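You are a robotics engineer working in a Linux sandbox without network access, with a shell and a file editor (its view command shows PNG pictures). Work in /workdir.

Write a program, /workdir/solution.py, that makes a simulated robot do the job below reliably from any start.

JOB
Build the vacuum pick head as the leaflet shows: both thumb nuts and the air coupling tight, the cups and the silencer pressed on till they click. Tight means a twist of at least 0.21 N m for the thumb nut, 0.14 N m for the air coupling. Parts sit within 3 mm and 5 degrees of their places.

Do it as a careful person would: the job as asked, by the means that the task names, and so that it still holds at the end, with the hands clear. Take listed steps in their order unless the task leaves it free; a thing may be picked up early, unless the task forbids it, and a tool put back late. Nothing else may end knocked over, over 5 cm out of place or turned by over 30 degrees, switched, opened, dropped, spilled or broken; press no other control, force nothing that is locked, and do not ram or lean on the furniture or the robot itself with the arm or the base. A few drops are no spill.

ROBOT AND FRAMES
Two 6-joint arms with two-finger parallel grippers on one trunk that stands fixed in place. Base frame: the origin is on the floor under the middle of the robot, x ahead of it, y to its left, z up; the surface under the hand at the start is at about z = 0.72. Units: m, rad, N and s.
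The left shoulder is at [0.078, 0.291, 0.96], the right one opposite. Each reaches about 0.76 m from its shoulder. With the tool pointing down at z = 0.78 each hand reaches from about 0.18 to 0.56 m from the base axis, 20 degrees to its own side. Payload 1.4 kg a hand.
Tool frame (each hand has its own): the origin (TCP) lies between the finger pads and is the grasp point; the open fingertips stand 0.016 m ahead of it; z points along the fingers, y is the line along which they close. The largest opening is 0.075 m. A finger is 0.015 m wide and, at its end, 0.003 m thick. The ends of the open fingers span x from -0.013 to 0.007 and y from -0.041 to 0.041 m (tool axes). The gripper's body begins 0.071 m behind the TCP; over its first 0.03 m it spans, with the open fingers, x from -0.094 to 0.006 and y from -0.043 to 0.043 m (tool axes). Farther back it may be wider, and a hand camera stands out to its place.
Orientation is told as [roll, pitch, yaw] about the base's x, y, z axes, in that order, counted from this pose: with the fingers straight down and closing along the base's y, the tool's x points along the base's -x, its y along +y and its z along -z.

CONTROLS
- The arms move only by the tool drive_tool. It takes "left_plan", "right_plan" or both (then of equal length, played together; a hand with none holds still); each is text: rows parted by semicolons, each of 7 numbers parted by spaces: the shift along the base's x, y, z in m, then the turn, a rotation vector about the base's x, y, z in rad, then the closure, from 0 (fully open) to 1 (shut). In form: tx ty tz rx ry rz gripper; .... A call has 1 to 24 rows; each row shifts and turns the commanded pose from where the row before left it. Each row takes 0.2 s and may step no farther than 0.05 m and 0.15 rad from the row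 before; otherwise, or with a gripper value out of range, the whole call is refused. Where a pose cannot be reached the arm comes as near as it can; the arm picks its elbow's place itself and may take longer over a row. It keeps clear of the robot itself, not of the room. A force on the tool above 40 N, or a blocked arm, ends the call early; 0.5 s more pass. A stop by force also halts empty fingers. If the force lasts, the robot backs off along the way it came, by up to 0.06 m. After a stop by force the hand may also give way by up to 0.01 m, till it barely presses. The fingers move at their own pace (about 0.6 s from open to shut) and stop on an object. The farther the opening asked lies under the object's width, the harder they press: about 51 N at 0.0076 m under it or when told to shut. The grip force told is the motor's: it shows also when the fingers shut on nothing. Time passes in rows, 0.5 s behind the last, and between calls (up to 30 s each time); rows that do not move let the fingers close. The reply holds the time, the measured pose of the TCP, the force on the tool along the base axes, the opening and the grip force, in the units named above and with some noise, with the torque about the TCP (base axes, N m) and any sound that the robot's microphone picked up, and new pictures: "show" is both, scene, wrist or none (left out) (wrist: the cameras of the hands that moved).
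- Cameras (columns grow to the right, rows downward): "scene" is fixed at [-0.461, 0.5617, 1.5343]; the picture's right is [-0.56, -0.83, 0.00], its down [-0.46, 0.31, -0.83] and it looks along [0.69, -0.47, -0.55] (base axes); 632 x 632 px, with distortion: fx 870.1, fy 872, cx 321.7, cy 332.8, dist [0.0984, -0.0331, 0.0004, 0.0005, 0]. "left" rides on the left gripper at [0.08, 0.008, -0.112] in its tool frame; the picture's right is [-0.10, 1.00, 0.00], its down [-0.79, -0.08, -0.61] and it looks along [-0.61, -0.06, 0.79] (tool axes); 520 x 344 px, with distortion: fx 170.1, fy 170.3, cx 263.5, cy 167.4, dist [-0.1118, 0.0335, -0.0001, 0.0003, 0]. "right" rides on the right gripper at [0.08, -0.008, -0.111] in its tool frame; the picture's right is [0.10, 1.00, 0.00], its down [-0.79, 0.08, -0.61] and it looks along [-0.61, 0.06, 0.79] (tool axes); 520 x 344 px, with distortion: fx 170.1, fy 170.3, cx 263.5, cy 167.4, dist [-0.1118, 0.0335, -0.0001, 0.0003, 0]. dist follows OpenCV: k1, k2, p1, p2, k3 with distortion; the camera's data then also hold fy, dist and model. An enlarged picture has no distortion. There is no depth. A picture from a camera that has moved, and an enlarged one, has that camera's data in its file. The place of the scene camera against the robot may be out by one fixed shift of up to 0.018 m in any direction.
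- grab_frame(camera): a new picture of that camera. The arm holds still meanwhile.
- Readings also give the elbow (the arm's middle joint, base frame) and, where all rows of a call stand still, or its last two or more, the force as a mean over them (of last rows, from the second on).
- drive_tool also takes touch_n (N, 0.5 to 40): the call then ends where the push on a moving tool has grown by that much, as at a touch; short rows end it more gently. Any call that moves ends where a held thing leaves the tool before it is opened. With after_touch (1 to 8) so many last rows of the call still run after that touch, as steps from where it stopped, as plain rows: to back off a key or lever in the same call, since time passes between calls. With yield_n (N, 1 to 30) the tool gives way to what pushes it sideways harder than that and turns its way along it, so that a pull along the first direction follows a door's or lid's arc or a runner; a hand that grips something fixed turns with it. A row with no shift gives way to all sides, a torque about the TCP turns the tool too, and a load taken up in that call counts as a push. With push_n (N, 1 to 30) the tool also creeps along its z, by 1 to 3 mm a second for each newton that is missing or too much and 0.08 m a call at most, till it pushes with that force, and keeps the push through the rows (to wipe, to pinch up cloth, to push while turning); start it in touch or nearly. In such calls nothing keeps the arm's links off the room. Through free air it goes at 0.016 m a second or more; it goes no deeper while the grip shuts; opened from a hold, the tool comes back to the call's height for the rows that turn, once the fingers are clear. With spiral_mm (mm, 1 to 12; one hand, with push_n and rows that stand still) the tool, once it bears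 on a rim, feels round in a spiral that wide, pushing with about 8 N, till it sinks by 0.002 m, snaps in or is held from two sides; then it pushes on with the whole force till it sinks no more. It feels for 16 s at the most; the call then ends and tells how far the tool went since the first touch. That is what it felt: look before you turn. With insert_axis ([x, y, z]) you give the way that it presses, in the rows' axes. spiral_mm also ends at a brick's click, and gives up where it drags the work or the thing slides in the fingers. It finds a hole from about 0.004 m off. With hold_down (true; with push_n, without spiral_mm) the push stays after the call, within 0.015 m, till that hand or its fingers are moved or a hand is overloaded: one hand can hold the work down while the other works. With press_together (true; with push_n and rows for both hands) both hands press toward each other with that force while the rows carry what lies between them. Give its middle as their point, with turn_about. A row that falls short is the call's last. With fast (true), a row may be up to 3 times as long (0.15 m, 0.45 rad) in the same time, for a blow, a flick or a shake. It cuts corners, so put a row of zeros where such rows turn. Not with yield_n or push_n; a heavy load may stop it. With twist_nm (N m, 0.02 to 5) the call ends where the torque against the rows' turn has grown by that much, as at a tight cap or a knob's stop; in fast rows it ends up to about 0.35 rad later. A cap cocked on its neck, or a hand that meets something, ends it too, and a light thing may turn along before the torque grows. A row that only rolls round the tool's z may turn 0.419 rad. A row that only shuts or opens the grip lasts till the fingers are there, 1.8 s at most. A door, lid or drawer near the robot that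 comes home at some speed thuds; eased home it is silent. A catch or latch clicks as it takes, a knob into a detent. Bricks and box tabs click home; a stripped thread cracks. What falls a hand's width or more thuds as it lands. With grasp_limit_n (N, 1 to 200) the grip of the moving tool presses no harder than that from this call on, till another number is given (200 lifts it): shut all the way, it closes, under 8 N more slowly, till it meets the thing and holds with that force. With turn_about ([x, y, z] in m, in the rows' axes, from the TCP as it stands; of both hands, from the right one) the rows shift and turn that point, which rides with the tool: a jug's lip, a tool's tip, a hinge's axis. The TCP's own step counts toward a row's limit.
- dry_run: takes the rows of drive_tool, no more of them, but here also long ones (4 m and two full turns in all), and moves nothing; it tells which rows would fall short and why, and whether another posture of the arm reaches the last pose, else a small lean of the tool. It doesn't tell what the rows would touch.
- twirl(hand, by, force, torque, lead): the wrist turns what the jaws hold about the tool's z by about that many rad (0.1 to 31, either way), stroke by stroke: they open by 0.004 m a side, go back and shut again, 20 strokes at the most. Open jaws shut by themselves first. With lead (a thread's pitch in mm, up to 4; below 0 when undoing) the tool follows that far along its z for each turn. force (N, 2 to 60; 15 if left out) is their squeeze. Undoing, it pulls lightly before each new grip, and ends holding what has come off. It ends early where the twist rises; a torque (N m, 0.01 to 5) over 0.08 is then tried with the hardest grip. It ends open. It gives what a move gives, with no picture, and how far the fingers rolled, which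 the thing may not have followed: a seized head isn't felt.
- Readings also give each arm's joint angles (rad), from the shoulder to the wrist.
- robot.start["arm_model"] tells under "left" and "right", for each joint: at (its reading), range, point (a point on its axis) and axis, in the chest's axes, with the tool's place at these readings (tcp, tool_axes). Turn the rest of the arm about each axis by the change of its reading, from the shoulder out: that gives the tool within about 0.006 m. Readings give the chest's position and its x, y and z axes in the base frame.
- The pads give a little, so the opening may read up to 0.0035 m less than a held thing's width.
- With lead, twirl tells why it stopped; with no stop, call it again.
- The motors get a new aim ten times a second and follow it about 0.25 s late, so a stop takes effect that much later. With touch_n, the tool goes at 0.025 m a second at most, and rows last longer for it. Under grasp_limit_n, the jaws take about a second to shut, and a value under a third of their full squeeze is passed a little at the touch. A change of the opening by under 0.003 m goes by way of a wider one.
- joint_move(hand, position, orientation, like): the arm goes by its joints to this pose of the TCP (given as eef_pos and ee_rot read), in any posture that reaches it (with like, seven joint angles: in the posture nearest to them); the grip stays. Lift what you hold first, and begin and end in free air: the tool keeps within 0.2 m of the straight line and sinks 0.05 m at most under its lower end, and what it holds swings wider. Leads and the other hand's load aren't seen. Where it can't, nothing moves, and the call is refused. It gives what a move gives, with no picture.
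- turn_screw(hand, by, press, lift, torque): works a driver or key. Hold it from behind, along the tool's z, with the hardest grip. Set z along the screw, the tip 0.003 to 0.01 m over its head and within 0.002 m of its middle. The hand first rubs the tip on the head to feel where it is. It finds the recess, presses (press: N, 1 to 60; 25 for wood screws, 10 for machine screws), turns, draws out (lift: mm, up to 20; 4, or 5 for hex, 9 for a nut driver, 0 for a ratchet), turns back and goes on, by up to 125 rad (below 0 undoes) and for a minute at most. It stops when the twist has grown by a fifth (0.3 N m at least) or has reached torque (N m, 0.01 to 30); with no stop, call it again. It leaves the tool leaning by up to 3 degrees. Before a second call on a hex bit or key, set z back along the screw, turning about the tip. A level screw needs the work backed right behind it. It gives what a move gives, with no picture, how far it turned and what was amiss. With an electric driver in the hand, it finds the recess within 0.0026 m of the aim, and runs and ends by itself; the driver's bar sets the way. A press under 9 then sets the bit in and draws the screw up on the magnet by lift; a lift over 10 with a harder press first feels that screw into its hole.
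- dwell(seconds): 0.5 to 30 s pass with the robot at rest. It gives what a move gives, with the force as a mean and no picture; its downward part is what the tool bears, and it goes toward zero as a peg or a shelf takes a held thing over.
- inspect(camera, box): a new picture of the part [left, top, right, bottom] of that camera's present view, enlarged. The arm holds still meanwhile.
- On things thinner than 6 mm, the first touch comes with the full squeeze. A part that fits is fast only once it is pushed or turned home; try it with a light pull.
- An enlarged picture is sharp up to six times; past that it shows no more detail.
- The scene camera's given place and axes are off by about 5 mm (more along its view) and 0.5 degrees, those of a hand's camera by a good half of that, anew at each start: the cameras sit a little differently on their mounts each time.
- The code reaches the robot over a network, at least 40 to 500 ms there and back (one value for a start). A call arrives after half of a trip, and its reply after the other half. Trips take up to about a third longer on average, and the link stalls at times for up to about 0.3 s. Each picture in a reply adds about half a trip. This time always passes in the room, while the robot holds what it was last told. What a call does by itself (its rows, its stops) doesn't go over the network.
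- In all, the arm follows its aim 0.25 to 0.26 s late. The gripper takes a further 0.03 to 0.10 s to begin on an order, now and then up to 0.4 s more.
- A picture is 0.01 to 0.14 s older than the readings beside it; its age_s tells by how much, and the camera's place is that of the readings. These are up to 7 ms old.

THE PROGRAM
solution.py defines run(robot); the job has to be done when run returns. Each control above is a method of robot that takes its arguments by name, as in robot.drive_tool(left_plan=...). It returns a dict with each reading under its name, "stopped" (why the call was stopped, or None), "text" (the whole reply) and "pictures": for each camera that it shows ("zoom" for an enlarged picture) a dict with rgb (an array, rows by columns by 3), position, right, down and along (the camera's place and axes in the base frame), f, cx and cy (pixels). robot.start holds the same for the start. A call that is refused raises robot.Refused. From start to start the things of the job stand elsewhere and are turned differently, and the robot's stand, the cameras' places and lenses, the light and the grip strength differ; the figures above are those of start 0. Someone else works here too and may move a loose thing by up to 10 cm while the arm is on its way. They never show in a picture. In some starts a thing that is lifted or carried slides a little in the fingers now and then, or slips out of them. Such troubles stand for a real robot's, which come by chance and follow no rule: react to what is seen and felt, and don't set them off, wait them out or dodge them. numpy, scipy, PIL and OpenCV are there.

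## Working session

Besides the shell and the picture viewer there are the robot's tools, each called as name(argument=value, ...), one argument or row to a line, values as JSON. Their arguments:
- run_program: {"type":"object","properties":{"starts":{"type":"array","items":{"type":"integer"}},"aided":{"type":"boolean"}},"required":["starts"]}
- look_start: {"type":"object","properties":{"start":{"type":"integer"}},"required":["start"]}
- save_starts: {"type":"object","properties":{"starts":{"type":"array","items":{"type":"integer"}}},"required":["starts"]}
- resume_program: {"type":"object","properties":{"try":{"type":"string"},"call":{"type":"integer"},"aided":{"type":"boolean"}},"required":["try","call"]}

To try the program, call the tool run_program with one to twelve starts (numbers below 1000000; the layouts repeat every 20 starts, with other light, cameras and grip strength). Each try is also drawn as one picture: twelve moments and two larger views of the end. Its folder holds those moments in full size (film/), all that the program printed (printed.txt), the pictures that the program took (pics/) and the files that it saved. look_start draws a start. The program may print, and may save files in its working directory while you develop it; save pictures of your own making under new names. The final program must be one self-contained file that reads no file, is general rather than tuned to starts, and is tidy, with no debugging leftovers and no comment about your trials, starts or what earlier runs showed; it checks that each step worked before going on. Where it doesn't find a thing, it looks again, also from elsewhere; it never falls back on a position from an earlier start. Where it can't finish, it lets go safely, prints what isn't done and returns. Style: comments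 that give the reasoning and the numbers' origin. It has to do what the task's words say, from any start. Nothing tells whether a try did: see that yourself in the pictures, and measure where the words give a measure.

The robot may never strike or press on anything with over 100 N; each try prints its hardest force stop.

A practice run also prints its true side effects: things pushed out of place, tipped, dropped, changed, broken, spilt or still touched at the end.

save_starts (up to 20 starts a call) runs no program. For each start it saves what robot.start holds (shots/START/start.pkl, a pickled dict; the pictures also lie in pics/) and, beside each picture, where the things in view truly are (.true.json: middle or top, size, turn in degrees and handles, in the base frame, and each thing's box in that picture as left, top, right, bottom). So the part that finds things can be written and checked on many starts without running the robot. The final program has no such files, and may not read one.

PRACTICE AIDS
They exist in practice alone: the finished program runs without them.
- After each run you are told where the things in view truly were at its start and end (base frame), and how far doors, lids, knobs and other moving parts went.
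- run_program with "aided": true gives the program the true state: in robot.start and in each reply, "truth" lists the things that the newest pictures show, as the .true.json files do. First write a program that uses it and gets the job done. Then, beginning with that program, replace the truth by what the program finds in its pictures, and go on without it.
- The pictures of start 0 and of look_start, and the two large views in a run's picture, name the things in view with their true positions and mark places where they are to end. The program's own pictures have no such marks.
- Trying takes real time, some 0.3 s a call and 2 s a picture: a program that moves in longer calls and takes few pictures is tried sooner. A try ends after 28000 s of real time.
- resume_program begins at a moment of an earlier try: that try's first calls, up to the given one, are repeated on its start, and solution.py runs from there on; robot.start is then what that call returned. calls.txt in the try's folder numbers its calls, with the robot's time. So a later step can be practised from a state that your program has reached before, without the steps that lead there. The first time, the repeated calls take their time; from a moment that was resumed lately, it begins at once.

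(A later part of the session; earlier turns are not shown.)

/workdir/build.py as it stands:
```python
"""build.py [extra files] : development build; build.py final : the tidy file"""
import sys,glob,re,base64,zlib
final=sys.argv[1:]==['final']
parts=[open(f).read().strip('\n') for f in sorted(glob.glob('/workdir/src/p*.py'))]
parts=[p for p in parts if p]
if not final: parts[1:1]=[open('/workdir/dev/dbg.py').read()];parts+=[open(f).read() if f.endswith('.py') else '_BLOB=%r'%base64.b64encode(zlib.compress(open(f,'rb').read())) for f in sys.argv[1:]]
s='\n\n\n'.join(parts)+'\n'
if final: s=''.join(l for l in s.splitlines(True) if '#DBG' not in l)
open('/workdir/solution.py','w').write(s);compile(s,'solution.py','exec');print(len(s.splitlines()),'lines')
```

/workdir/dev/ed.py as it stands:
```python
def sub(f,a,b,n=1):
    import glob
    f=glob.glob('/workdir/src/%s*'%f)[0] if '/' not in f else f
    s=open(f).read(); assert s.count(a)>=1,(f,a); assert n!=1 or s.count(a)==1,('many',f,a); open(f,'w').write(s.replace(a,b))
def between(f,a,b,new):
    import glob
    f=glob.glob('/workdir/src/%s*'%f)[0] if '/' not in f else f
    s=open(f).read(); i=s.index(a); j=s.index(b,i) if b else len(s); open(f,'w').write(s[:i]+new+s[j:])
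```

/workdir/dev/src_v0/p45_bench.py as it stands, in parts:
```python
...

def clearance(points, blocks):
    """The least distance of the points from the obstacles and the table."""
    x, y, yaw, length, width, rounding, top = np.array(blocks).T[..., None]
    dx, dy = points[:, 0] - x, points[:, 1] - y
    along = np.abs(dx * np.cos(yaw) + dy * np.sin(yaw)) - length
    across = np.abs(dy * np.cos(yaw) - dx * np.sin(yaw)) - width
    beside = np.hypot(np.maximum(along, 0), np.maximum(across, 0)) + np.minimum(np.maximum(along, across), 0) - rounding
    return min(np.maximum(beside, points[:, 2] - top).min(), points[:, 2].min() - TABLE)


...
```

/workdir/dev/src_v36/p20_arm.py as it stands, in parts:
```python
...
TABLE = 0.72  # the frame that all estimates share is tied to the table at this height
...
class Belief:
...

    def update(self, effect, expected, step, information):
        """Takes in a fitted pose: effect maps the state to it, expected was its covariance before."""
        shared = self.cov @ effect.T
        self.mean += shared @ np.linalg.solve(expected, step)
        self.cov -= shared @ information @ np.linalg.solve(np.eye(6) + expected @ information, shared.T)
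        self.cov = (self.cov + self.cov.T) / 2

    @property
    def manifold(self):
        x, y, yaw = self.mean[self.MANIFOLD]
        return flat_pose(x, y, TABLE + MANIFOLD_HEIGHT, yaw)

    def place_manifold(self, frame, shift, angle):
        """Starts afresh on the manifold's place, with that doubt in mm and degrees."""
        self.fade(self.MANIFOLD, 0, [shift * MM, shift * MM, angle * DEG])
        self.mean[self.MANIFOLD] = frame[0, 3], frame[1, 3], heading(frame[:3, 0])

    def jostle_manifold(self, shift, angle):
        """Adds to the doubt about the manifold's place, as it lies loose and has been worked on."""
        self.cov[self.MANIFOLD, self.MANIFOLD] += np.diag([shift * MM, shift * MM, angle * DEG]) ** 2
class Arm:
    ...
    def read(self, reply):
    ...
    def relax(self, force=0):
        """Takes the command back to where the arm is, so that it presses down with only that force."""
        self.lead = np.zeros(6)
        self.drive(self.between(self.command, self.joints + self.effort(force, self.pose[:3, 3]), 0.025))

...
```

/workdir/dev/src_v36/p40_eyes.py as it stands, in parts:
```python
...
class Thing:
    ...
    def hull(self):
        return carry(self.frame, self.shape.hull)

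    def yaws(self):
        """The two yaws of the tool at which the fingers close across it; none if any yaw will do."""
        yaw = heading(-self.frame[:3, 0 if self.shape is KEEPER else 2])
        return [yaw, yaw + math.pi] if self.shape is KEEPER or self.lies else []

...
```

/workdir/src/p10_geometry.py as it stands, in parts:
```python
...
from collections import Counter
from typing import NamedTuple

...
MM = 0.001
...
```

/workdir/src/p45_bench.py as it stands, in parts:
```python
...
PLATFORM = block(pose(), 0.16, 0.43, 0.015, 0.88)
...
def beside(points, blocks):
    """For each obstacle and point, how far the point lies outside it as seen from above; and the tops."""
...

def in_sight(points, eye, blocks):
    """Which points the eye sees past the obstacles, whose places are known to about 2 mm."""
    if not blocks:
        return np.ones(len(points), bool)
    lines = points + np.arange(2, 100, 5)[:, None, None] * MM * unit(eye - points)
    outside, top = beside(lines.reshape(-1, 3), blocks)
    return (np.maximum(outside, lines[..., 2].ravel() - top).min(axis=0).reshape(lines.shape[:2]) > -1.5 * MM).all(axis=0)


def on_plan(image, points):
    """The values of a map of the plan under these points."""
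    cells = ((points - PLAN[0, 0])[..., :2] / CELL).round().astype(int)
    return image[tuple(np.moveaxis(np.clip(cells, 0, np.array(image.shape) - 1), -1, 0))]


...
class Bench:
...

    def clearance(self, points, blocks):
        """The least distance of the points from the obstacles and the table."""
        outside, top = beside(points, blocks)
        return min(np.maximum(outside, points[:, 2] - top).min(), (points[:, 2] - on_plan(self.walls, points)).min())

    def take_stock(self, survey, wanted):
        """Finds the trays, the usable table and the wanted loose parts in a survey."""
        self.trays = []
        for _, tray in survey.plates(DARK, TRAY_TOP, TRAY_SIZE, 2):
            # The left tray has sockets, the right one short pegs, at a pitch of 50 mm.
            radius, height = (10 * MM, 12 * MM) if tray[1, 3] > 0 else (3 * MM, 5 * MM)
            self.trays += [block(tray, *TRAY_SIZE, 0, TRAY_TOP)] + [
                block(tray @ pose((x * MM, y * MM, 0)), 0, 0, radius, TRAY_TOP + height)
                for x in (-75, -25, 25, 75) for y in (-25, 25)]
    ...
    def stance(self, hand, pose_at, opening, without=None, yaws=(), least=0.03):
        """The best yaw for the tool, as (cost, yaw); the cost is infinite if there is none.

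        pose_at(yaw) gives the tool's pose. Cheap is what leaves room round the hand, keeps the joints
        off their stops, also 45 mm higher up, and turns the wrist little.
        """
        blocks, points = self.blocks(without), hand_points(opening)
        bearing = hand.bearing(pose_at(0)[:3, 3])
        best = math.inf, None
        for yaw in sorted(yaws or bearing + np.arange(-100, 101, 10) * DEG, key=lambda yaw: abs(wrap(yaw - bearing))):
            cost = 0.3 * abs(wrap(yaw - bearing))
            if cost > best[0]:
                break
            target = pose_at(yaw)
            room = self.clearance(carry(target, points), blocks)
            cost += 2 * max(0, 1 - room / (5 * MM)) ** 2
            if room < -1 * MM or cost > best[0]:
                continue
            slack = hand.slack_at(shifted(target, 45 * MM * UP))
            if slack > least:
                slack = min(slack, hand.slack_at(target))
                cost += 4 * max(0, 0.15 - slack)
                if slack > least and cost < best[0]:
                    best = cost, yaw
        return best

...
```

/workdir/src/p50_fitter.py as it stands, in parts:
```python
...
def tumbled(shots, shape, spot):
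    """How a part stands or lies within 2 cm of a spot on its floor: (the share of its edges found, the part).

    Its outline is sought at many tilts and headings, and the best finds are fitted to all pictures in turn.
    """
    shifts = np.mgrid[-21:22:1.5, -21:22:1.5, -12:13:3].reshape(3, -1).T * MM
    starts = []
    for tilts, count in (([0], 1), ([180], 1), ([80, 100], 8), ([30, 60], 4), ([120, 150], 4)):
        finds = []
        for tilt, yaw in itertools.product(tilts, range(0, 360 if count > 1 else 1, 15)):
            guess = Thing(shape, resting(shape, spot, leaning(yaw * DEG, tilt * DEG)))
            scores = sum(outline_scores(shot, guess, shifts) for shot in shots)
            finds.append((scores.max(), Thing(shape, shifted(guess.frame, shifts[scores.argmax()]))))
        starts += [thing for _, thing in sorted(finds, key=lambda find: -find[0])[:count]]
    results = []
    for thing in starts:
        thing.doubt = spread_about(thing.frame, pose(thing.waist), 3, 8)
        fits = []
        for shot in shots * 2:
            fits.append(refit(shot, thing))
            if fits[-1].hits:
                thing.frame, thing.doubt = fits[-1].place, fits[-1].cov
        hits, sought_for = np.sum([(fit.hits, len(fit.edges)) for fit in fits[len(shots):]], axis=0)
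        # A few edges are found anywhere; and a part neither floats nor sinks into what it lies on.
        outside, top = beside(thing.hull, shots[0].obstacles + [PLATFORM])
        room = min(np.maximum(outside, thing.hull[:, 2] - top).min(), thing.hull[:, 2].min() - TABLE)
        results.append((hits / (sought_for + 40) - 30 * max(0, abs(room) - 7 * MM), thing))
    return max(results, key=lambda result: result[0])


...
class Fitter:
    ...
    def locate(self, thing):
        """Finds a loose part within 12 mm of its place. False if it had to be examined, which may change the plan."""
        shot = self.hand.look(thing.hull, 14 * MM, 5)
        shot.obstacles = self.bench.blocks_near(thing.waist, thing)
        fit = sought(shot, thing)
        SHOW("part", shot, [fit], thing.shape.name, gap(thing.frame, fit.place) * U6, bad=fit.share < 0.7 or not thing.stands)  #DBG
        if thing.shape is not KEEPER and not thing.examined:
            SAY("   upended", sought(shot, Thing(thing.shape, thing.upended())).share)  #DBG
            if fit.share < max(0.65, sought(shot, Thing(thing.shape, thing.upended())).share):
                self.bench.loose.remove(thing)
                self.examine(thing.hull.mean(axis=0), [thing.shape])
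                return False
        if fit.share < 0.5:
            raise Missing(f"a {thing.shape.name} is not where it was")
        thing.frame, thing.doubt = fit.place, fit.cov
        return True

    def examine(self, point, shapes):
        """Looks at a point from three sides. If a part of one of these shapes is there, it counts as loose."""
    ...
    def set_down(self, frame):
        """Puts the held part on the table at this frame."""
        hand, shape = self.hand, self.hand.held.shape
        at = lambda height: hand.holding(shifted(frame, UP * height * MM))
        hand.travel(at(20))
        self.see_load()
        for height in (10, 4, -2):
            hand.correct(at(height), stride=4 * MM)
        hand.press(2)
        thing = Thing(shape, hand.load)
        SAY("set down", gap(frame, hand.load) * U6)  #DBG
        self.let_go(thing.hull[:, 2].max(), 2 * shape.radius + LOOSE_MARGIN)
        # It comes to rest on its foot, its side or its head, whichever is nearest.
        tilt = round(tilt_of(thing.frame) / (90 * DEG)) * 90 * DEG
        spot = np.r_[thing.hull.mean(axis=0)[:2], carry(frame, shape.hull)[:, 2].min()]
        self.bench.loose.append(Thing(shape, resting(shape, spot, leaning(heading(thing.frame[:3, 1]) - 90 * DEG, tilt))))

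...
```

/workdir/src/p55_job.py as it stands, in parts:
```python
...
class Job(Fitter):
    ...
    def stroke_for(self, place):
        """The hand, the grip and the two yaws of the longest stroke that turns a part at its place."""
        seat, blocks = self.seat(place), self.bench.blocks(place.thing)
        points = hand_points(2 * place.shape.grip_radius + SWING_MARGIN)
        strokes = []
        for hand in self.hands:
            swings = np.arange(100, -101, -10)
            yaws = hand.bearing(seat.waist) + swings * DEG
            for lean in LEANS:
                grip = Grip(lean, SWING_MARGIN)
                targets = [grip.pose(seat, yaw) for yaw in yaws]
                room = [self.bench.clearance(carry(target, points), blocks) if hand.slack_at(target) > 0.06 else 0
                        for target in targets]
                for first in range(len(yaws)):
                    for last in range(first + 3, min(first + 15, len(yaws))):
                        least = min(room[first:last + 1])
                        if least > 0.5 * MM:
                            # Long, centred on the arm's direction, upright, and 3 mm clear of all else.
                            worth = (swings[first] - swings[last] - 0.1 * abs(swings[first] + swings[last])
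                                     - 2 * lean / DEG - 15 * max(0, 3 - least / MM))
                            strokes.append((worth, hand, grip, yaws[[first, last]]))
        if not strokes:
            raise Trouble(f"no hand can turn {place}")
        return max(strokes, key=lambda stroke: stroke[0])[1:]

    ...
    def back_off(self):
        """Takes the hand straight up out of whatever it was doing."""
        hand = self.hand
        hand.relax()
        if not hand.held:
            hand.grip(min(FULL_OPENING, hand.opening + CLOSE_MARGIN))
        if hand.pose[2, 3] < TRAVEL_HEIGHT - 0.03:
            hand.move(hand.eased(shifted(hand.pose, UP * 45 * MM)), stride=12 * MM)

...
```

```bash
cd /workdir && cat > /tmp/e.py <<'EOF'
exec(open('/workdir/dev/ed.py').read())
between('p50','        # A few edges are found anywhere','    return max(results','''        # A few edges are found anywhere. A part neither floats nor sinks into what it lies on,
        # and one with its middle in an obstacle is a part that is known already.
        room, middle = (clearance(points, shots[0].obstacles + [PLATFORM]) for points in (thing.hull, thing.middle[None]))
        results.append((hits / (sought_for + 40) - 30 * max(0, abs(room) - 7 * MM) - (middle < -2 * MM), thing))
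''')
sub('p40','''    def yaws(self):''','''    @property
    def middle(self):
        return self.hull.mean(axis=0)

    def yaws(self):''')
sub('p50','self.examine(thing.hull.mean(axis=0), [thing.shape])','self.examine(thing.middle, [thing.shape])')
sub('p50','np.r_[thing.hull.mean(axis=0)[:2], carry','np.r_[thing.middle[:2], carry')
sub('p55','thing.hull.mean(axis=0)','thing.middle')
sub('p45','''def in_sight(''','''def clearance(points, blocks):
    """The least distance of the points from the obstacles and the table."""
    outside, top = beside(points, blocks)
    return min(np.maximum(outside, points[:, 2] - top).min(), points[:, 2].min() - TABLE)


def in_sight(''')
between('p45','    def clearance(self','    def take_stock','''    def room(self, points, blocks):
        """The clearance of the points, also from what does not belong to the job."""
        return min(clearance(points, blocks), (points[:, 2] - on_plan(self.walls, points)).min())

''')
sub('p45','self.clearance(','self.room(')
sub('p55','self.bench.clearance(','self.bench.room(')
EOF
python3 /tmp/e.py && grep -n "slipped\|left the tool\|held thing" -r runs/03[145]*/trace.txt | head -20
```

```text
runs/031_start21/trace.txt:191:[484 804s] REPLY right stopped in row 11 (right hand): the held thing left the tool; the commanded pose is now the measured one stopped in row 11 (right hand): the held thing left the tool; the commanded pose is now the measured one
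runs/031_start21/trace.txt:192:[484 804s] TROUBLE the right hand was stopped: stopped in row 11 (right hand): the held thing left the tool; the commanded pose is now the measured one
runs/031_start23/trace.txt:119:[352 551s] REPLY left stopped in row 11 (left hand): the held thing left the tool; the commanded pose is now the measured one stopped in row 11 (left hand): the held thing left the tool; the commanded pose is now the measured one
runs/031_start23/trace.txt:120:[352 551s] TROUBLE the left hand was stopped: stopped in row 11 (left hand): the held thing left the tool; the commanded pose is now the measured one
runs/031_start23/trace.txt:127:[372 580s] REPLY left stopped in row 10 (left hand): the held thing left the tool; the commanded pose is now the measured one stopped in row 10 (left hand): the held thing left the tool; the commanded pose is now the measured one
runs/031_start23/trace.txt:128:[372 580s] TROUBLE the left hand was stopped: stopped in row 10 (left hand): the held thing left the tool; the commanded pose is now the measured one
runs/031_start23/trace.txt:135:[391 608s] REPLY left stopped in row 11 (left hand): the held thing left the tool; the commanded pose is now the measured one stopped in row 11 (left hand): the held thing left the tool; the commanded pose is now the measured one
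runs/031_start23/trace.txt:136:[391 608s] TROUBLE the left hand was stopped: stopped in row 11 (left hand): the held thing left the tool; the commanded pose is now the measured one
runs/031_start23/trace.txt:143:[410 635s] REPLY left stopped in row 8 (left hand): the held thing left the tool; the commanded pose is now the measured one stopped in row 8 (left hand): the held thing left the tool; the commanded pose is now the measured one
runs/031_start23/trace.txt:144:[410 635s] TROUBLE the left hand was stopped: stopped in row 8 (left hand): the held thing left the tool; the commanded pose is now the measured one
runs/031_start23/trace.txt:151:[429 663s] REPLY left stopped in row 10 (left hand): the held thing left the tool; the commanded pose is now the measured one stopped in row 10 (left hand): the held thing left the tool; the commanded pose is now the measured one
runs/031_start23/trace.txt:152:[429 663s] TROUBLE the left hand was stopped: stopped in row 10 (left hand): the held thing left the tool; the commanded pose is now the measured one
runs/031_start23/trace.txt:159:[448 691s] REPLY left stopped in row 10 (left hand): the held thing left the tool; the commanded pose is now the measured one stopped in row 10 (left hand): the held thing left the tool; the commanded pose is now the measured one
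runs/031_start23/trace.txt:160:[448 691s] TROUBLE the left hand was stopped: stopped in row 10 (left hand): the held thing left the tool; the commanded pose is now the measured one
runs/031_start33/trace.txt:121:[351 514s] REPLY left stopped in row 11 (left hand): the held thing left the tool; the commanded pose is now the measured one stopped in row 11 (left hand): the held thing left the tool; the commanded pose is now the measured one
runs/031_start33/trace.txt:122:[351 514s] TROUBLE the left hand was stopped: stopped in row 11 (left hand): the held thing left the tool; the commanded pose is now the measured one
runs/031_start33/trace.txt:129:[369 539s] REPLY left stopped in row 10 (left hand): the held thing left the tool; the commanded pose is now the measured one stopped in row 10 (left hand): the held thing left the tool; the commanded pose is now the measured one
runs/031_start33/trace.txt:130:[369 539s] TROUBLE the left hand was stopped: stopped in row 10 (left hand): the held thing left the tool; the commanded pose is now the measured one
runs/031_start33/trace.txt:137:[388 565s] REPLY left stopped in row 10 (left hand): the held thing left the tool; the commanded pose is now the measured one stopped in row 10 (left hand): the held thing left the tool; the commanded pose is now the measured one
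runs/031_start33/trace.txt:138:[388 565s] TROUBLE the left hand was stopped: stopped in row 10 (left hand): the held thing left the tool; the commanded pose is now the measured one
```

```bash
cd /workdir && grep -n "slipped\|left the tool" -r runs/03[45]*/trace.txt | cut -c1-220 | head -40; grep -n -B6 -A8 "slipped" runs/034_start24/trace.txt | cut -c1-220 | head -60
```

```text
runs/034_start24/trace.txt:294:[685 1223s] REPLY left stopped in row 8 (left hand): the held thing left the tool; the commanded pose is now the measured one heard: thud | stopped in row 8 (left hand): the held thing left
runs/034_start24/trace.txt:295:[685 1223s] TROUBLE the coupling has slipped out of the left hand
runs/034_start28/trace.txt:100:[336 485s] TROUBLE the keeper has slipped out of the left hand
runs/035_start28/trace.txt:83:[235 328s] TROUBLE the stem has slipped out of the left hand []
runs/035_start28/trace.txt:178:[526 826s] TROUBLE the nut has slipped out of the right hand []
runs/035_start28/trace.txt:207:[699 1114s] TROUBLE the cup has slipped out of the right hand [([0.541, 0.034, 0.732], -98.0, 180)]
runs/035_start28/trace.txt:326:[1112 1818s] TROUBLE the coupling has slipped out of the left hand []
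runs/035_start28/trace.txt:327:[1113 1820s] REPLY left stopped in row 1 (left hand): the held thing left the tool; the commanded pose is now the measured one stopped in row 1 (left hand): the held thing left the tool; th
runs/035_start28/trace.txt:328:[1113 1820s] TROUBLE the left hand was stopped: stopped in row 1 (left hand): the held thing left the tool; the commanded pose is now the measured one []
runs/035_start28/trace.txt:342:[1188 1956s] TROUBLE the coupling has slipped out of the right hand []
runs/035_start28/trace.txt:360:[1265 2097s] TROUBLE the silencer has slipped out of the left hand []
runs/035_start35/trace.txt:70:[212 260s] TROUBLE the stem has slipped out of the left hand [([0.499, 0.084, 0.728], 132.0, 98)]
runs/035_start35/trace.txt:114:[364 482s] TROUBLE the stem has slipped out of the left hand [([0.393, 0.192, 0.743], 159.0, 42)]
runs/035_start35/trace.txt:193:[644 905s] TROUBLE the nut has slipped out of the left hand [([0.408, 0.235, 0.746], 43.0, 90)]
runs/035_start35/trace.txt:208:[713 1007s] TROUBLE the nut has slipped out of the right hand [([0.408, 0.235, 0.746], 43.0, 90)]
runs/035_start36/trace.txt:70:[208 348s] TROUBLE the stem has slipped out of the left hand [([0.363, 0.019, 0.729], -66.0, 98)]
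runs/035_start36/trace.txt:114:[357 641s] TROUBLE the stem has slipped out of the left hand [([0.477, 0.17, 0.729], 84.0, 98)]
runs/035_start36/trace.txt:173:[539 1000s] TROUBLE the nut has slipped out of the right hand [([0.476, -0.02, 0.764], -47.0, 26)]
runs/035_start36/trace.txt:261:[874 1630s] TROUBLE the cup has slipped out of the right hand [([0.399, -0.251, 0.744], -12.0, 180)]
runs/035_start36/trace.txt:304:[999 1856s] TROUBLE the cup has slipped out of the right hand [([0.374, -0.303, 0.744], -20.0, 180), ([0.432, -0.189, 0.729], -99.0, 85)]
runs/035_start36/trace.txt:355:[1161 2166s] TROUBLE the coupling has slipped out of the left hand []
runs/035_start36/trace.txt:389:[1290 2418s] TROUBLE the silencer has slipped out of the left hand []
runs/035_start39/trace.txt:85:[251 330s] TROUBLE the stem has slipped out of the left hand [([0.474, 0.217, 0.729], 87.0, 98)]
runs/035_start39/trace.txt:148:[448 628s] TROUBLE the nut has slipped out of the left hand [([0.282, 0.049, 0.734], -50.0, 90)]
runs/035_start39/trace.txt:251:[908 1299s] TROUBLE the cup has slipped out of the right hand [([0.515, 0.088, 0.763], -89.0, 83)]
runs/035_start39/trace.txt:331:[1128 1597s] TROUBLE the coupling has slipped out of the left hand []
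289-[672 1202s] DONE the cup at +48 mm along the manifold -0.24 [[0.474, -0.08, -68.0]]
290-[672 1202s] plan the coupling at -32 mm along the manifold left 1.95 [0.534 0.208 0.766] -11.08 16.00 (0.014, np.float64(0.034))
291-[676 1212s] part 113/0.82 coupling [-3.5 -2.4  3.4 -0.2  0.4 -0. ] 
292-[679 1216s] grip [1.4 0.3 1. ]
293-[684 1221s] load 94/0.91 coupling [ 1.1  0.2  0.1  0.8 -0.  -0. ] 
294-[685 1223s] REPLY left stopped in row 8 (left hand): the held thing left the tool; the commanded pose is now the measured one heard: thud | stopped in row 8 (left hand): the held thing left the tool; the commanded po
295:[685 1223s] TROUBLE the coupling has slipped out of the left hand
296-[691 1229s] man 750/0.92 0.03 [ 0.1  1.2  0.2  0.1  0.  -0. ] 
297-[695 1241s] man 971/0.96 0.00 [-1.  -1.7 -0.  -0.3  0.4  0.1] 
298-[695 1241s] seat 14/0.14 coupling [-0.1 -0.   7.4  0.1 -0.5 -0. ] PIC
299-[732 1296s] stock stem:0 keeper:0 nut:0 cup:0 coupling:0 silencer:1 least 0.82 lying []
300-[732 1296s] TROUBLE no coupling is found within reach
301-[738 1304s] man 753/0.91 0.03 [ 0.8  1.1  0.4 -0.  -0.1 -0.3] 
302-[742 1316s] man 994/0.96 0.00 [-0.6  1.   0.4 -0.2  0.2  0.3] 
303-[742 1316s] seat 17/0.17 coupling [-0.2 -0.   6.9  0.1 -1.1  0. ] PIC
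```

```bash
cd /workdir && sed -n 88,125p runs/034_start28/trace.txt | cut -c1-200; cat > /tmp/e.py <<'EOF'
exec(open('/workdir/dev/ed.py').read())
sub('p55','''        hand.relax()
        if not hand.held:''','''        with suppress(Trouble):  # the robot may tell of a slip only at the next move
            hand.relax()
        if not hand.held:''')
sub('p10','from typing','from contextlib import suppress\nfrom typing')
EOF
python3 /tmp/e.py
```

```text
[273 384s] set down [-0.7  0.8  8.5  0.4  0.5  0.1]
[276 387s] plan the keeper at +0 mm along the manifold left 2.52 [0.319 0.221 0.724] 0.00 0.00 (0.014, 0.004)
[279 392s] part 32/0.12 keeper [ 2.  -5.3  1.  -0.  -0.7 -4.3] PIC
[279 392s] TROUBLE a keeper is not where it was
[286 400s] man 806/1.00 0.03 [-0.135 -0.04   0.644 -0.052 -0.143 -0.155] 
[289 405s] man 861/0.99 0.00 [-0.463  0.197 -0.168 -0.181 -0.016  0.406] 
[289 405s] seat 2/0.01 keeper [ 0.  -0.  21.9 -0.  -0.5  0. ] PIC
[326 462s] keeper [0.67, 0.48]
[326 462s] stock stem:0 keeper:1 nut:2 cup:6 coupling:1 silencer:1 least 0.56 lying []
[326 462s] plan the keeper at +0 mm along the manifold left 2.44 [0.322 0.22  0.724] -16.00 0.00 (0.014, 0.004)
[330 477s] part 180/0.64 keeper [ 3.6 -2.6 -2.7  0.1 -0.1  0.7] PIC
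[334 482s] grip [-1.   0.4 -1.8]
[336 485s] TROUBLE the keeper has slipped out of the left hand
[343 493s] man 808/1.00 0.03 [ 0.051  0.214  0.617  0.016 -0.028 -0.176] 
[346 498s] man 861/0.99 0.00 [ 0.282 -0.504 -0.26  -0.129  0.047  0.194] 
[346 498s] seat 3/0.01 keeper [ 0.  -0.  21.  -0.  -0.5  0. ] PIC
[383 554s] keeper [0.48, 0.49]
[383 554s] stock stem:0 keeper:0 nut:2 cup:6 coupling:1 silencer:1 least 0.52 lying []
[383 554s] TROUBLE no keeper is found within reach
[389 566s] man 807/1.00 0.03 [ 0.375  0.555  0.593 -0.071  0.12  -0.076] 
[393 578s] man 871/0.99 0.00 [ 0.2 -1.5 -0.1 -0.2  0.  -0. ] 
[393 578s] seat 2/0.01 keeper [-0.   0.   4.  -0.  -0.2  0. ] PIC
[430 635s] keeper [0.52, 0.4]
[430 635s] stock stem:0 keeper:1 nut:2 cup:6 coupling:1 silencer:1 least 0.59 lying []
[430 635s] plan the keeper at +0 mm along the manifold left 2.45 [0.318 0.218 0.724] -14.00 0.00 (0.014, 0.004)
[434 650s] part 98/0.37 keeper [ 2.3 -9.9  1.   0.  -0.4 -1.2] PIC
[434 650s] TROUBLE a keeper is not where it was
[441 659s] man 807/1.00 0.03 [ 0.9  1.1  0.5  0.  -0.  -0.1] 
[444 664s] man 851/0.99 0.00 [ 0.5 -1.  -0.1 -0.1  0.   0.2] 
[444 664s] seat 4/0.02 keeper [-0.   0.   4.4 -0.  -0.2  0. ] PIC
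[481 722s] keeper [0.44, 0.43]
[481 722s] stock stem:0 keeper:0 nut:2 cup:6 coupling:1 silencer:1 least 0.61 lying []
[481 722s] TROUBLE no keeper is found within reach
[487 734s] man 807/1.00 0.03 [-1.5  0.1  0.4 -0.1  0.1  0. ] 
[491 746s] man 867/0.99 0.00 [-0.861 -0.455  0.017 -0.006  0.008 -0.011] 
[491 746s] seat 2/0.01 keeper [ 0.  -0.  21.5 -0.  -0.5  0. ] PIC
[528 803s] keeper [0.48, 0.48]
[528 803s] stock stem:0 keeper:0 nut:2 cup:6 coupling:1 silencer:1 least 0.53 lying []
```

```bash
cd /workdir && python3 build.py && cp -r src dev/src_v37
```

```text
2316 lines
```

run_program(
  starts=[33,25,24,39,28,35,36,37,20,26],
  aided=true,
)

```text
start 33: the program ran to its end; ended at 1574 s after 872 calls; force stops 0; side effects: none; picture: runs/037_start33/film.png
truly, at the start (base frame, m): vacuum manifold middle [0.478, 0.029, 0.749], turned 86.0 degrees; brass stem middle [0.352, 0.302, 0.759], turned -59.0 degrees; brass stem middle [0.378, 0.259, 0.759], turned -59.0 degrees; brass stem middle [0.395, 0.328, 0.759], turned -59.0 degrees; brass stem middle [0.42, 0.285, 0.759], turned -59.0 degrees; brass stem middle [0.437, 0.354, 0.759], turned -59.0 degrees; brass stem middle [0.47, 0.325, 0.759], turned -36.0 degrees; keeper plate middle [0.288, 0.002, 0.74], turned -86.0 degrees; suction cup middle [0.381, -0.188, 0.744], turned -106.0 degrees; suction cup middle [0.367, -0.236, 0.744], turned -106.0 degrees; suction cup middle [0.441, -0.226, 0.741], turned -131.0 degrees; suction cup middle [0.415, -0.25, 0.744], turned -106.0 degrees; suction cup middle [0.477, -0.215, 0.744], turned -106.0 degrees; suction cup middle [0.463, -0.263, 0.744], turned -106.0 degrees; thumb nut middle [0.525, -0.229, 0.739], turned -106.0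 degrees; thumb nut middle [0.512, -0.277, 0.739], turned -106.0 degrees
truly, at the end (base frame, m): vacuum manifold middle [0.477, 0.03, 0.749], turned 85.0 degrees; brass stem middle [0.445, -0.048, 0.761], turned -103.0 degrees; brass stem middle [0.447, -0.016, 0.761], turned -90.0 degrees; brass stem middle [0.45, 0.016, 0.761], turned -101.0 degrees; brass stem middle [0.453, 0.048, 0.761], turned -90.0 degrees; brass stem middle [0.456, 0.08, 0.761], turned -97.0 degrees; brass stem middle [0.458, 0.112, 0.761], turned -76.0 degrees; keeper plate middle [0.452, 0.032, 0.762], turned -95.0 degrees; suction cup middle [0.456, 0.08, 0.792], turned -71.0 degrees; suction cup middle [0.458, 0.112, 0.792], turned -71.0 degrees; suction cup middle [0.445, -0.048, 0.792], turned 24.0 degrees; suction cup middle [0.453, 0.048, 0.792], turned -50.0 degrees; suction cup middle [0.447, -0.016, 0.792], turned -171.0 degrees; suction cup middle [0.45, 0.016, 0.792], turned -171.0 degrees; thumb nut middle [0.442, -0.094, 0.773], turned -154.0 degrees; thumb nut middle [0.462, 0.158, 0.773], turned -94.0 degrees
The pick head is built.

start 25: the program ran to its end; ended at 1499 s after 791 calls; force stops 0; side effects: none; picture: runs/037_start25/film.png
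truly, at the start (base frame, m): vacuum manifold middle [0.422, -0.031, 0.749], turned -102.0 degrees; brass stem middle [0.411, 0.287, 0.759], turned -80.0 degrees; brass stem middle [0.419, 0.238, 0.759], turned -80.0 degrees; brass stem middle [0.46, 0.295, 0.759], turned -80.0 degrees; brass stem middle [0.469, 0.246, 0.759], turned -80.0 degrees; brass stem middle [0.51, 0.304, 0.759], turned -80.0 degrees; brass stem middle [0.518, 0.254, 0.759], turned -80.0 degrees; keeper plate middle [0.263, 0.033, 0.74], turned -90.0 degrees; suction cup middle [0.278, -0.243, 0.744], turned -92.0 degrees; suction cup middle [0.276, -0.293, 0.744], turned -92.0 degrees; suction cup middle [0.317, -0.233, 0.744], turned 133.0 degrees; suction cup middle [0.326, -0.295, 0.744], turned -92.0 degrees; suction cup middle [0.378, -0.247, 0.744], turned -92.0 degrees; suction cup middle [0.376, -0.297, 0.744], turned -92.0 degrees; thumb nut middle [0.428, -0.249, 0.739], turned -92.0 degrees; thumb nut middle [0.426, -0.299, 0.739], turned -92.0 degrees
truly, at the end (base frame, m): vacuum manifold middle [0.422, -0.031, 0.749], turned -102.0 degrees; brass stem middle [0.431, -0.114, 0.761], turned -127.0 degrees; brass stem middle [0.437, -0.083, 0.761], turned -116.0 degrees; brass stem middle [0.444, -0.052, 0.761], turned -122.0 degrees; brass stem middle [0.451, -0.021, 0.761], turned -23.0 degrees; brass stem middle [0.458, 0.011, 0.761], turned -117.0 degrees; brass stem middle [0.464, 0.043, 0.761], turned -57.0 degrees; keeper plate middle [0.448, -0.035, 0.762], turned -102.0 degrees; suction cup middle [0.444, -0.052, 0.792], turned -53.0 degrees; suction cup middle [0.431, -0.114, 0.792], turned 33.0 degrees; suction cup middle [0.458, 0.011, 0.792], turned 77.0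 degrees; suction cup middle [0.464, 0.043, 0.792], turned -52.0 degrees; suction cup middle [0.437, -0.083, 0.792], turned -31.0 degrees; suction cup middle [0.451, -0.021, 0.792], turned -16.0 degrees; thumb nut middle [0.421, -0.159, 0.773], turned -115.0 degrees; thumb nut middle [0.474, 0.087, 0.773], turned -81.0 degrees
The pick head is built.

start 24: the program ran to its end; ended at 1635 s after 879 calls; force stops 0; side effects: none; picture: runs/037_start24/film.png
truly, at the start (base frame, m): vacuum manifold middle [0.474, -0.081, 0.749], turned -68.0 degrees; brass stem middle [0.412, 0.28, 0.759], turned -122.0 degrees; brass stem middle [0.385, 0.238, 0.759], turned -122.0 degrees; brass stem middle [0.454, 0.254, 0.759], turned -122.0 degrees; brass stem middle [0.428, 0.211, 0.759], turned -122.0 degrees; brass stem middle [0.497, 0.227, 0.759], turned -122.0 degrees; brass stem middle [0.47, 0.185, 0.759], turned -122.0 degrees; keeper plate middle [0.334, -0.059, 0.74], turned -93.0 degrees; suction cup middle [0.324, -0.287, 0.744], turned -98.0 degrees; suction cup middle [0.317, -0.336, 0.744], turned -98.0 degrees; suction cup middle [0.373, -0.294, 0.744], turned -98.0 degrees; suction cup middle [0.367, -0.343, 0.744], turned -98.0 degrees; suction cup middle [0.423, -0.3, 0.744], turned -98.0 degrees; suction cup middle [0.416, -0.35, 0.744], turned -98.0 degrees; thumb nut middle [0.472, -0.307, 0.739], turned -98.0 degrees; thumb nut middle [0.466, -0.357, 0.739], turned -98.0 degrees
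truly, at the end (base frame, m): vacuum manifold middle [0.474, -0.08, 0.749], turned -68.0 degrees; brass stem middle [0.515, -0.115, 0.761], turned -139.0 degrees; brass stem middle [0.527, -0.145, 0.761], turned -156.0 degrees; brass stem middle [0.492, -0.056, 0.761], turned -148.0 degrees; brass stem middle [0.503, -0.086, 0.761], turned -151.0 degrees; brass stem middle [0.468, 0.003, 0.761], turned -70.0 degrees; brass stem middle [0.48, -0.026, 0.761], turned -146.0 degrees; keeper plate middle [0.497, -0.071, 0.762], turned -68.0 degrees; suction cup middle [0.48, -0.026, 0.792], turned -150.0 degrees; suction cup middle [0.468, 0.003, 0.792], turned 28.0 degrees; suction cup middle [0.503, -0.086, 0.792], turned -153.0 degrees; suction cup middle [0.492, -0.056, 0.792], turned -119.0 degrees; suction cup middle [0.515, -0.115, 0.792], turned -165.0 degrees; suction cup middle [0.527, -0.145, 0.792], turned -70.0 degrees; thumb nut middle [0.545, -0.188, 0.773], turned -117.0 degrees; thumb nut middle [0.451, 0.046, 0.773], turned -81.0 degrees
Not yet: the keeper has slipped out of the right hand.
The pick head is built.

start 39: the program ran to its end; ended at 1639 s after 927 calls; force stops 0; side effects: none; picture: runs/037_start39/film.png
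truly, at the start (base frame, m): vacuum manifold middle [0.522, 0.06, 0.749], turned -91.0 degrees; brass stem middle [0.445, 0.307, 0.759], turned -87.0 degrees; brass stem middle [0.447, 0.257, 0.759], turned -87.0 degrees; brass stem middle [0.494, 0.31, 0.759], turned -87.0 degrees; brass stem middle [0.463, 0.151, 0.729], turned -105.0 degrees; brass stem middle [0.544, 0.313, 0.759], turned -87.0 degrees; brass stem middle [0.547, 0.263, 0.759], turned -87.0 degrees; keeper plate middle [0.36, 0.109, 0.74], turned -98.0 degrees; suction cup middle [0.329, -0.213, 0.744], turned -114.0 degrees; suction cup middle [0.308, -0.259, 0.744], turned -114.0 degrees; suction cup middle [0.374, -0.233, 0.744], turned -114.0 degrees; suction cup middle [0.354, -0.279, 0.744], turned -114.0 degrees; suction cup middle [0.42, -0.253, 0.744], turned -114.0 degrees; suction cup middle [0.394, -0.285, 0.744], turned -153.0 degrees; thumb nut middle [0.466, -0.274, 0.739], turned -114.0 degrees; thumb nut middle [0.445, -0.319, 0.739], turned -114.0 degrees
truly, at the end (base frame, m): vacuum manifold middle [0.521, 0.061, 0.749], turned -91.0 degrees; brass stem middle [0.544, -0.02, 0.761], turned -122.0 degrees; brass stem middle [0.545, 0.012, 0.761], turned -111.0 degrees; brass stem middle [0.546, 0.044, 0.761], turned -117.0 degrees; brass stem middle [0.548, 0.14, 0.761], turned -16.0 degrees; brass stem middle [0.547, 0.076, 0.761], turned -114.0 degrees; brass stem middle [0.547, 0.109, 0.761], turned -105.0 degrees; keeper plate middle [0.546, 0.06, 0.762], turned -91.0 degrees; suction cup middle [0.548, 0.14, 0.792], turned -69.0 degrees; suction cup middle [0.545, 0.012, 0.792], turned -100.0 degrees; suction cup middle [0.547, 0.109, 0.792], turned -85.0 degrees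; suction cup middle [0.547, 0.076, 0.792], turned -79.0 degrees; suction cup middle [0.544, -0.02, 0.792], turned -70.0 degrees; suction cup middle [0.546, 0.044, 0.792], turned -99.0 degrees; thumb nut middle [0.543, -0.066, 0.773], turned -126.0 degrees; thumb nut middle [0.55, 0.186, 0.773], turned -55.0 degrees
The pick head is built.

start 28: the program ran to its end; ended at 1579 s after 833 calls; force stops 0; side effects: none; picture: runs/037_start28/film.png
truly, at the start (base frame, m): vacuum manifold middle [0.47, 0.012, 0.749], turned -98.0 degrees; brass stem middle [0.345, 0.288, 0.759], turned -161.0 degrees; brass stem middle [0.381, 0.242, 0.759], turned -70.0 degrees; brass stem middle [0.398, 0.284, 0.759], turned -149.0 degrees; brass stem middle [0.428, 0.26, 0.759], turned -70.0 degrees; brass stem middle [0.457, 0.324, 0.759], turned -70.0 degrees; brass stem middle [0.475, 0.277, 0.759], turned -70.0 degrees; keeper plate middle [0.325, 0.029, 0.74], turned -84.0 degrees; suction cup middle [0.416, -0.241, 0.744], turned -91.0 degrees; suction cup middle [0.414, -0.291, 0.744], turned -91.0 degrees; suction cup middle [0.465, -0.242, 0.744], turned -91.0 degrees; suction cup middle [0.464, -0.292, 0.744], turned -91.0 degrees; suction cup middle [0.515, -0.243, 0.744], turned -91.0 degrees; suction cup middle [0.514, -0.293, 0.744], turned -91.0 degrees; thumb nut middle [0.565, -0.244, 0.739], turned -91.0 degrees; thumb nut middle [0.564, -0.294, 0.739], turned -91.0 degrees
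truly, at the end (base frame, m): vacuum manifold middle [0.47, 0.012, 0.749], turned -98.0 degrees; brass stem middle [0.485, -0.07, 0.761], turned 159.0 degrees; brass stem middle [0.489, -0.039, 0.761], turned -99.0 degrees; brass stem middle [0.493, -0.007, 0.761], turned 178.0 degrees; brass stem middle [0.497, 0.024, 0.761], turned -97.0 degrees; brass stem middle [0.502, 0.056, 0.761], turned -13.0 degrees; brass stem middle [0.506, 0.088, 0.761], turned -94.0 degrees; keeper plate middle [0.496, 0.009, 0.762], turned -98.0 degrees; suction cup middle [0.502, 0.056, 0.792], turned -51.0 degrees; suction cup middle [0.506, 0.088, 0.792], turned -51.0 degrees; suction cup middle [0.493, -0.007, 0.792], turned -49.0 degrees; suction cup middle [0.497, 0.024, 0.792], turned -45.0 degrees; suction cup middle [0.485, -0.07, 0.792], turned -152.0 degrees; suction cup middle [0.489, -0.039, 0.792], turned -141.0 degrees; thumb nut middle [0.478, -0.116, 0.773], turned -111.0 degrees; thumb nut middle [0.512, 0.133, 0.773], turned -83.0 degrees
The pick head is built.

start 35: the program ran to its end; ended at 1514 s after 878 calls; force stops 0; side effects: none; picture: runs/037_start35/film.png
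truly, at the start (base frame, m): vacuum manifold middle [0.488, -0.062, 0.749], turned -94.0 degrees; brass stem middle [0.43, 0.246, 0.759], turned -105.0 degrees; brass stem middle [0.417, 0.198, 0.759], turned -105.0 degrees; brass stem middle [0.478, 0.233, 0.759], turned -105.0 degrees; brass stem middle [0.465, 0.185, 0.759], turned -105.0 degrees; brass stem middle [0.526, 0.22, 0.759], turned -105.0 degrees; brass stem middle [0.513, 0.171, 0.759], turned -105.0 degrees; keeper plate middle [0.363, -0.042, 0.74], turned -88.0 degrees; suction cup middle [0.389, -0.281, 0.744], turned -96.0 degrees; suction cup middle [0.384, -0.33, 0.744], turned -96.0 degrees; suction cup middle [0.439, -0.286, 0.744], turned -96.0 degrees; suction cup middle [0.434, -0.335, 0.744], turned -96.0 degrees; suction cup middle [0.489, -0.291, 0.744], turned -96.0 degrees; suction cup middle [0.483, -0.341, 0.744], turned -96.0 degrees; thumb nut middle [0.538, -0.296, 0.739], turned -96.0 degrees; thumb nut middle [0.533, -0.346, 0.739], turned -96.0 degrees
truly, at the end (base frame, m): vacuum manifold middle [0.488, -0.062, 0.749], turned -94.0 degrees; brass stem middle [0.511, -0.112, 0.761], turned -142.0 degrees; brass stem middle [0.508, -0.143, 0.761], turned -134.0 degrees; brass stem middle [0.513, -0.08, 0.761], turned -138.0 degrees; brass stem middle [0.514, -0.048, 0.761], turned -143.0 degrees; brass stem middle [0.516, -0.016, 0.761], turned -125.0 degrees; keeper plate middle [0.513, -0.064, 0.762], turned -94.0 degrees; suction cup middle [0.516, -0.016, 0.792], turned -47.0 degrees; suction cup middle [0.518, 0.016, 0.792], turned -55.0 degrees; suction cup middle [0.513, -0.08, 0.792], turned -172.0 degrees; suction cup middle [0.514, -0.048, 0.792], turned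 -20.0 degrees; suction cup middle [0.508, -0.144, 0.792], turned -147.0 degrees; suction cup middle [0.511, -0.112, 0.792], turned -7.0 degrees; thumb nut middle [0.506, -0.189, 0.773], turned -65.0 degrees; thumb nut middle [0.522, 0.062, 0.773], turned -86.0 degrees; air coupling middle [0.464, -0.028, 0.766], turned -88.0 degrees
Not yet: the left hand cannot reach [0.52 0.07 0.82].
The pick head is built.

start 36: the program ran to its end; ended at 1777 s after 822 calls; force stops 0; side effects: none; picture: runs/037_start36/film.png
truly, at the start (base frame, m): vacuum manifold middle [0.466, 0.006, 0.749], turned -76.0 degrees; brass stem middle [0.372, 0.268, 0.759], turned -92.0 degrees; brass stem middle [0.37, 0.218, 0.759], turned -92.0 degrees; brass stem middle [0.422, 0.266, 0.759], turned -92.0 degrees; brass stem middle [0.42, 0.216, 0.759], turned -92.0 degrees; brass stem middle [0.472, 0.264, 0.759], turned -92.0 degrees; brass stem middle [0.47, 0.214, 0.759], turned -92.0 degrees; keeper plate middle [0.275, -0.032, 0.74], turned -101.0 degrees; suction cup middle [0.368, -0.271, 0.744], turned -77.0 degrees; suction cup middle [0.38, -0.319, 0.744], turned -77.0 degrees; suction cup middle [0.417, -0.259, 0.744], turned -77.0 degrees; suction cup middle [0.428, -0.308, 0.744], turned -77.0 degrees; suction cup middle [0.466, -0.248, 0.744], turned -77.0 degrees; suction cup middle [0.477, -0.296, 0.744], turned -77.0 degrees; thumb nut middle [0.514, -0.236, 0.739], turned -77.0 degrees; thumb nut middle [0.526, -0.285, 0.739], turned -77.0 degrees
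truly, at the end (base frame, m): vacuum manifold middle [0.464, 0.006, 0.749], turned -76.0 degrees; brass stem middle [0.509, -0.066, 0.761], turned -127.0 degrees; brass stem middle [0.501, -0.035, 0.761], turned -116.0 degrees; brass stem middle [0.494, -0.004, 0.761], turned -113.0 degrees; brass stem middle [0.486, 0.028, 0.761], turned -102.0 degrees; brass stem middle [0.478, 0.059, 0.761], turned -79.0 degrees; brass stem middle [0.471, 0.09, 0.761], turned -97.0 degrees; keeper plate middle [0.49, 0.011, 0.762], turned -76.0 degrees; suction cup middle [0.471, 0.09, 0.792], turned -38.0 degrees; suction cup middle [0.478, 0.059, 0.792], turned -2.0 degrees; suction cup middle [0.486, 0.028, 0.792], turned -15.0 degrees; suction cup middle [0.494, -0.004, 0.792], turned 10.0 degrees; suction cup middle [0.501, -0.035, 0.792], turned -152.0 degrees; suction cup middle [0.509, -0.066, 0.792], turned -149.0 degrees; thumb nut middle [0.46, 0.134, 0.773], turned -72.0 degrees; thumb nut middle [0.52, -0.11, 0.773], turned -90.0 degrees
The pick head is built.

start 37: the program ran to its end; ended at 1686 s after 861 calls; force stops 0; side effects: none; picture: runs/037_start37/film.png
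truly, at the start (base frame, m): vacuum manifold middle [0.508, -0.034, 0.749], turned 94.0 degrees; brass stem middle [0.362, 0.368, 0.759], turned -122.0 degrees; brass stem middle [0.335, 0.325, 0.759], turned -122.0 degrees; brass stem middle [0.404, 0.341, 0.759], turned -122.0 degrees; brass stem middle [0.378, 0.299, 0.759], turned -122.0 degrees; brass stem middle [0.447, 0.314, 0.759], turned -122.0 degrees; brass stem middle [0.42, 0.272, 0.759], turned -122.0 degrees; keeper plate middle [0.382, -0.078, 0.74], turned -74.0 degrees; suction cup middle [0.404, -0.261, 0.744], turned -90.0 degrees; suction cup middle [0.404, -0.311, 0.744], turned -90.0 degrees; suction cup middle [0.454, -0.261, 0.744], turned -90.0 degrees; suction cup middle [0.454, -0.311, 0.744], turned -90.0 degrees; suction cup middle [0.504, -0.261, 0.744], turned -90.0 degrees; suction cup middle [0.504, -0.311, 0.744], turned -90.0 degrees; thumb nut middle [0.554, -0.262, 0.739], turned -90.0 degrees; thumb nut middle [0.554, -0.312, 0.739], turned -90.0 degrees
truly, at the end (base frame, m): vacuum manifold middle [0.49, -0.032, 0.749], turned 96.0 degrees; brass stem middle [0.469, -0.083, 0.761], turned -179.0 degrees; brass stem middle [0.472, -0.114, 0.761], turned -174.0 degrees; brass stem middle [0.463, -0.019, 0.761], turned -169.0 degrees; brass stem middle [0.466, -0.051, 0.761], turned -164.0 degrees; brass stem middle [0.456, 0.045, 0.761], turned 152.0 degrees; brass stem middle [0.459, 0.013, 0.761], turned -144.0 degrees; keeper plate middle [0.464, -0.036, 0.762], turned -84.0 degrees; suction cup middle [0.459, 0.013, 0.792], turned -159.0 degrees; suction cup middle [0.456, 0.045, 0.792], turned -47.0 degrees; suction cup middle [0.466, -0.051, 0.792], turned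 -5.0 degrees; suction cup middle [0.463, -0.019, 0.792], turned -154.0 degrees; suction cup middle [0.472, -0.114, 0.792], turned -131.0 degrees; suction cup middle [0.469, -0.083, 0.792], turned -131.0 degrees; thumb nut middle [0.451, 0.09, 0.773], turned -86.0 degrees; thumb nut middle [0.477, -0.16, 0.773], turned -108.0 degrees
The pick head is built.

start 20: the program ran to its end; ended at 1352 s after 781 calls; force stops 0; side effects: none; picture: runs/037_start20/film.png
truly, at the start (base frame, m): vacuum manifold middle [0.42, -0.013, 0.749], turned -92.0 degrees; brass stem middle [0.325, 0.308, 0.759], turned -103.0 degrees; brass stem middle [0.314, 0.259, 0.759], turned -103.0 degrees; brass stem middle [0.392, 0.293, 0.759], turned 161.0 degrees; brass stem middle [0.362, 0.248, 0.759], turned -103.0 degrees; brass stem middle [0.433, 0.273, 0.759], turned 150.0 degrees; brass stem middle [0.411, 0.236, 0.759], turned -103.0 degrees; keeper plate middle [0.294, -0.051, 0.74], turned -95.0 degrees; suction cup middle [0.377, -0.239, 0.744], turned -90.0 degrees; suction cup middle [0.377, -0.289, 0.744], turned -90.0 degrees; suction cup middle [0.427, -0.239, 0.744], turned -90.0 degrees; suction cup middle [0.427, -0.289, 0.744], turned -90.0 degrees; suction cup middle [0.477, -0.239, 0.744], turned -90.0 degrees; suction cup middle [0.47, -0.28, 0.744], turned -123.0 degrees; thumb nut middle [0.527, -0.239, 0.739], turned -90.0 degrees; thumb nut middle [0.527, -0.289, 0.739], turned -90.0 degrees
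truly, at the end (base frame, m): vacuum manifold middle [0.42, -0.013, 0.749], turned -92.0 degrees; brass stem middle [0.444, -0.062, 0.761], turned -149.0 degrees; brass stem middle [0.445, -0.03, 0.761], turned -36.0 degrees; brass stem middle [0.447, 0.003, 0.761], turned 124.0 degrees; brass stem middle [0.443, -0.093, 0.761], turned -141.0 degrees; brass stem middle [0.449, 0.067, 0.761], turned 123.0 degrees; brass stem middle [0.448, 0.035, 0.761], turned -128.0 degrees; keeper plate middle [0.446, -0.014, 0.762], turned -92.0 degrees; suction cup middle [0.448, 0.035, 0.792], turned -160.0 degrees; suction cup middle [0.449, 0.067, 0.792], turned -49.0 degrees; suction cup middle [0.445, -0.03, 0.792], turned -14.0 degrees; suction cup middle [0.447, 0.003, 0.792], turned -144.0 degrees; suction cup middle [0.444, -0.062, 0.792], turned -7.0 degrees; suction cup middle [0.443, -0.093, 0.792], turned -28.0 degrees; thumb nut middle [0.441, -0.139, 0.773], turned -110.0 degrees; thumb nut middle [0.45, 0.112, 0.773], turned -79.0 degrees
The pick head is built.

start 26: the program ran to its end; ended at 2500 s after 1268 calls; force stops 0; side effects: none; picture: runs/037_start26/film.png
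truly, at the start (base frame, m): vacuum manifold middle [0.516, -0.057, 0.749], turned 85.0 degrees; brass stem middle [0.366, 0.24, 0.759], turned -108.0 degrees; brass stem middle [0.351, 0.192, 0.759], turned -108.0 degrees; brass stem middle [0.414, 0.224, 0.759], turned -108.0 degrees; brass stem middle [0.449, 0.189, 0.74], turned -75.0 degrees; brass stem middle [0.461, 0.209, 0.759], turned -108.0 degrees; brass stem middle [0.446, 0.161, 0.759], turned -108.0 degrees; keeper plate middle [0.416, -0.042, 0.74], turned -89.0 degrees; suction cup middle [0.43, -0.273, 0.744], turned -92.0 degrees; suction cup middle [0.429, -0.323, 0.744], turned -92.0 degrees; suction cup middle [0.48, -0.274, 0.744], turned -92.0 degrees; suction cup middle [0.479, -0.324, 0.744], turned -92.0 degrees; suction cup middle [0.53, -0.276, 0.744], turned -92.0 degrees; suction cup middle [0.529, -0.326, 0.744], turned -92.0 degrees; thumb nut middle [0.58, -0.277, 0.739], turned -92.0 degrees; thumb nut middle [0.579, -0.327, 0.739], turned -92.0 degrees
truly, at the end (base frame, m): vacuum manifold middle [0.515, -0.057, 0.749], turned 85.0 degrees; brass stem middle [0.482, -0.134, 0.761], turned -144.0 degrees; brass stem middle [0.485, -0.102, 0.761], turned -121.0 degrees; brass stem middle [0.488, -0.07, 0.761], turned -139.0 degrees; brass stem middle [0.497, 0.025, 0.761], turned 82.0 degrees; brass stem middle [0.491, -0.038, 0.761], turned -135.0 degrees; brass stem middle [0.494, -0.007, 0.761], turned -125.0 degrees; keeper plate middle [0.49, -0.054, 0.762], turned -96.0 degrees; suction cup middle [0.494, -0.007, 0.792], turned -42.0 degrees; suction cup middle [0.497, 0.025, 0.792], turned -50.0 degrees; suction cup middle [0.488, -0.07, 0.792], turned -147.0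 degrees; suction cup middle [0.491, -0.038, 0.792], turned -146.0 degrees; suction cup middle [0.482, -0.134, 0.792], turned -143.0 degrees; suction cup middle [0.485, -0.102, 0.792], turned -3.0 degrees; thumb nut middle [0.501, 0.071, 0.773], turned -29.0 degrees; thumb nut middle [0.478, -0.18, 0.773], turned 4.0 degrees
Not yet: the left hand was stopped: stopped in row 21 (left hand): the arm was blocked (forearm on something outside); the commanded pose is now the measured one.
Not yet: no stem is found within reach.
Not yet: the nut has slipped out of the right hand.
Not yet: a coupling is not where it was.
The pick head is built.
```

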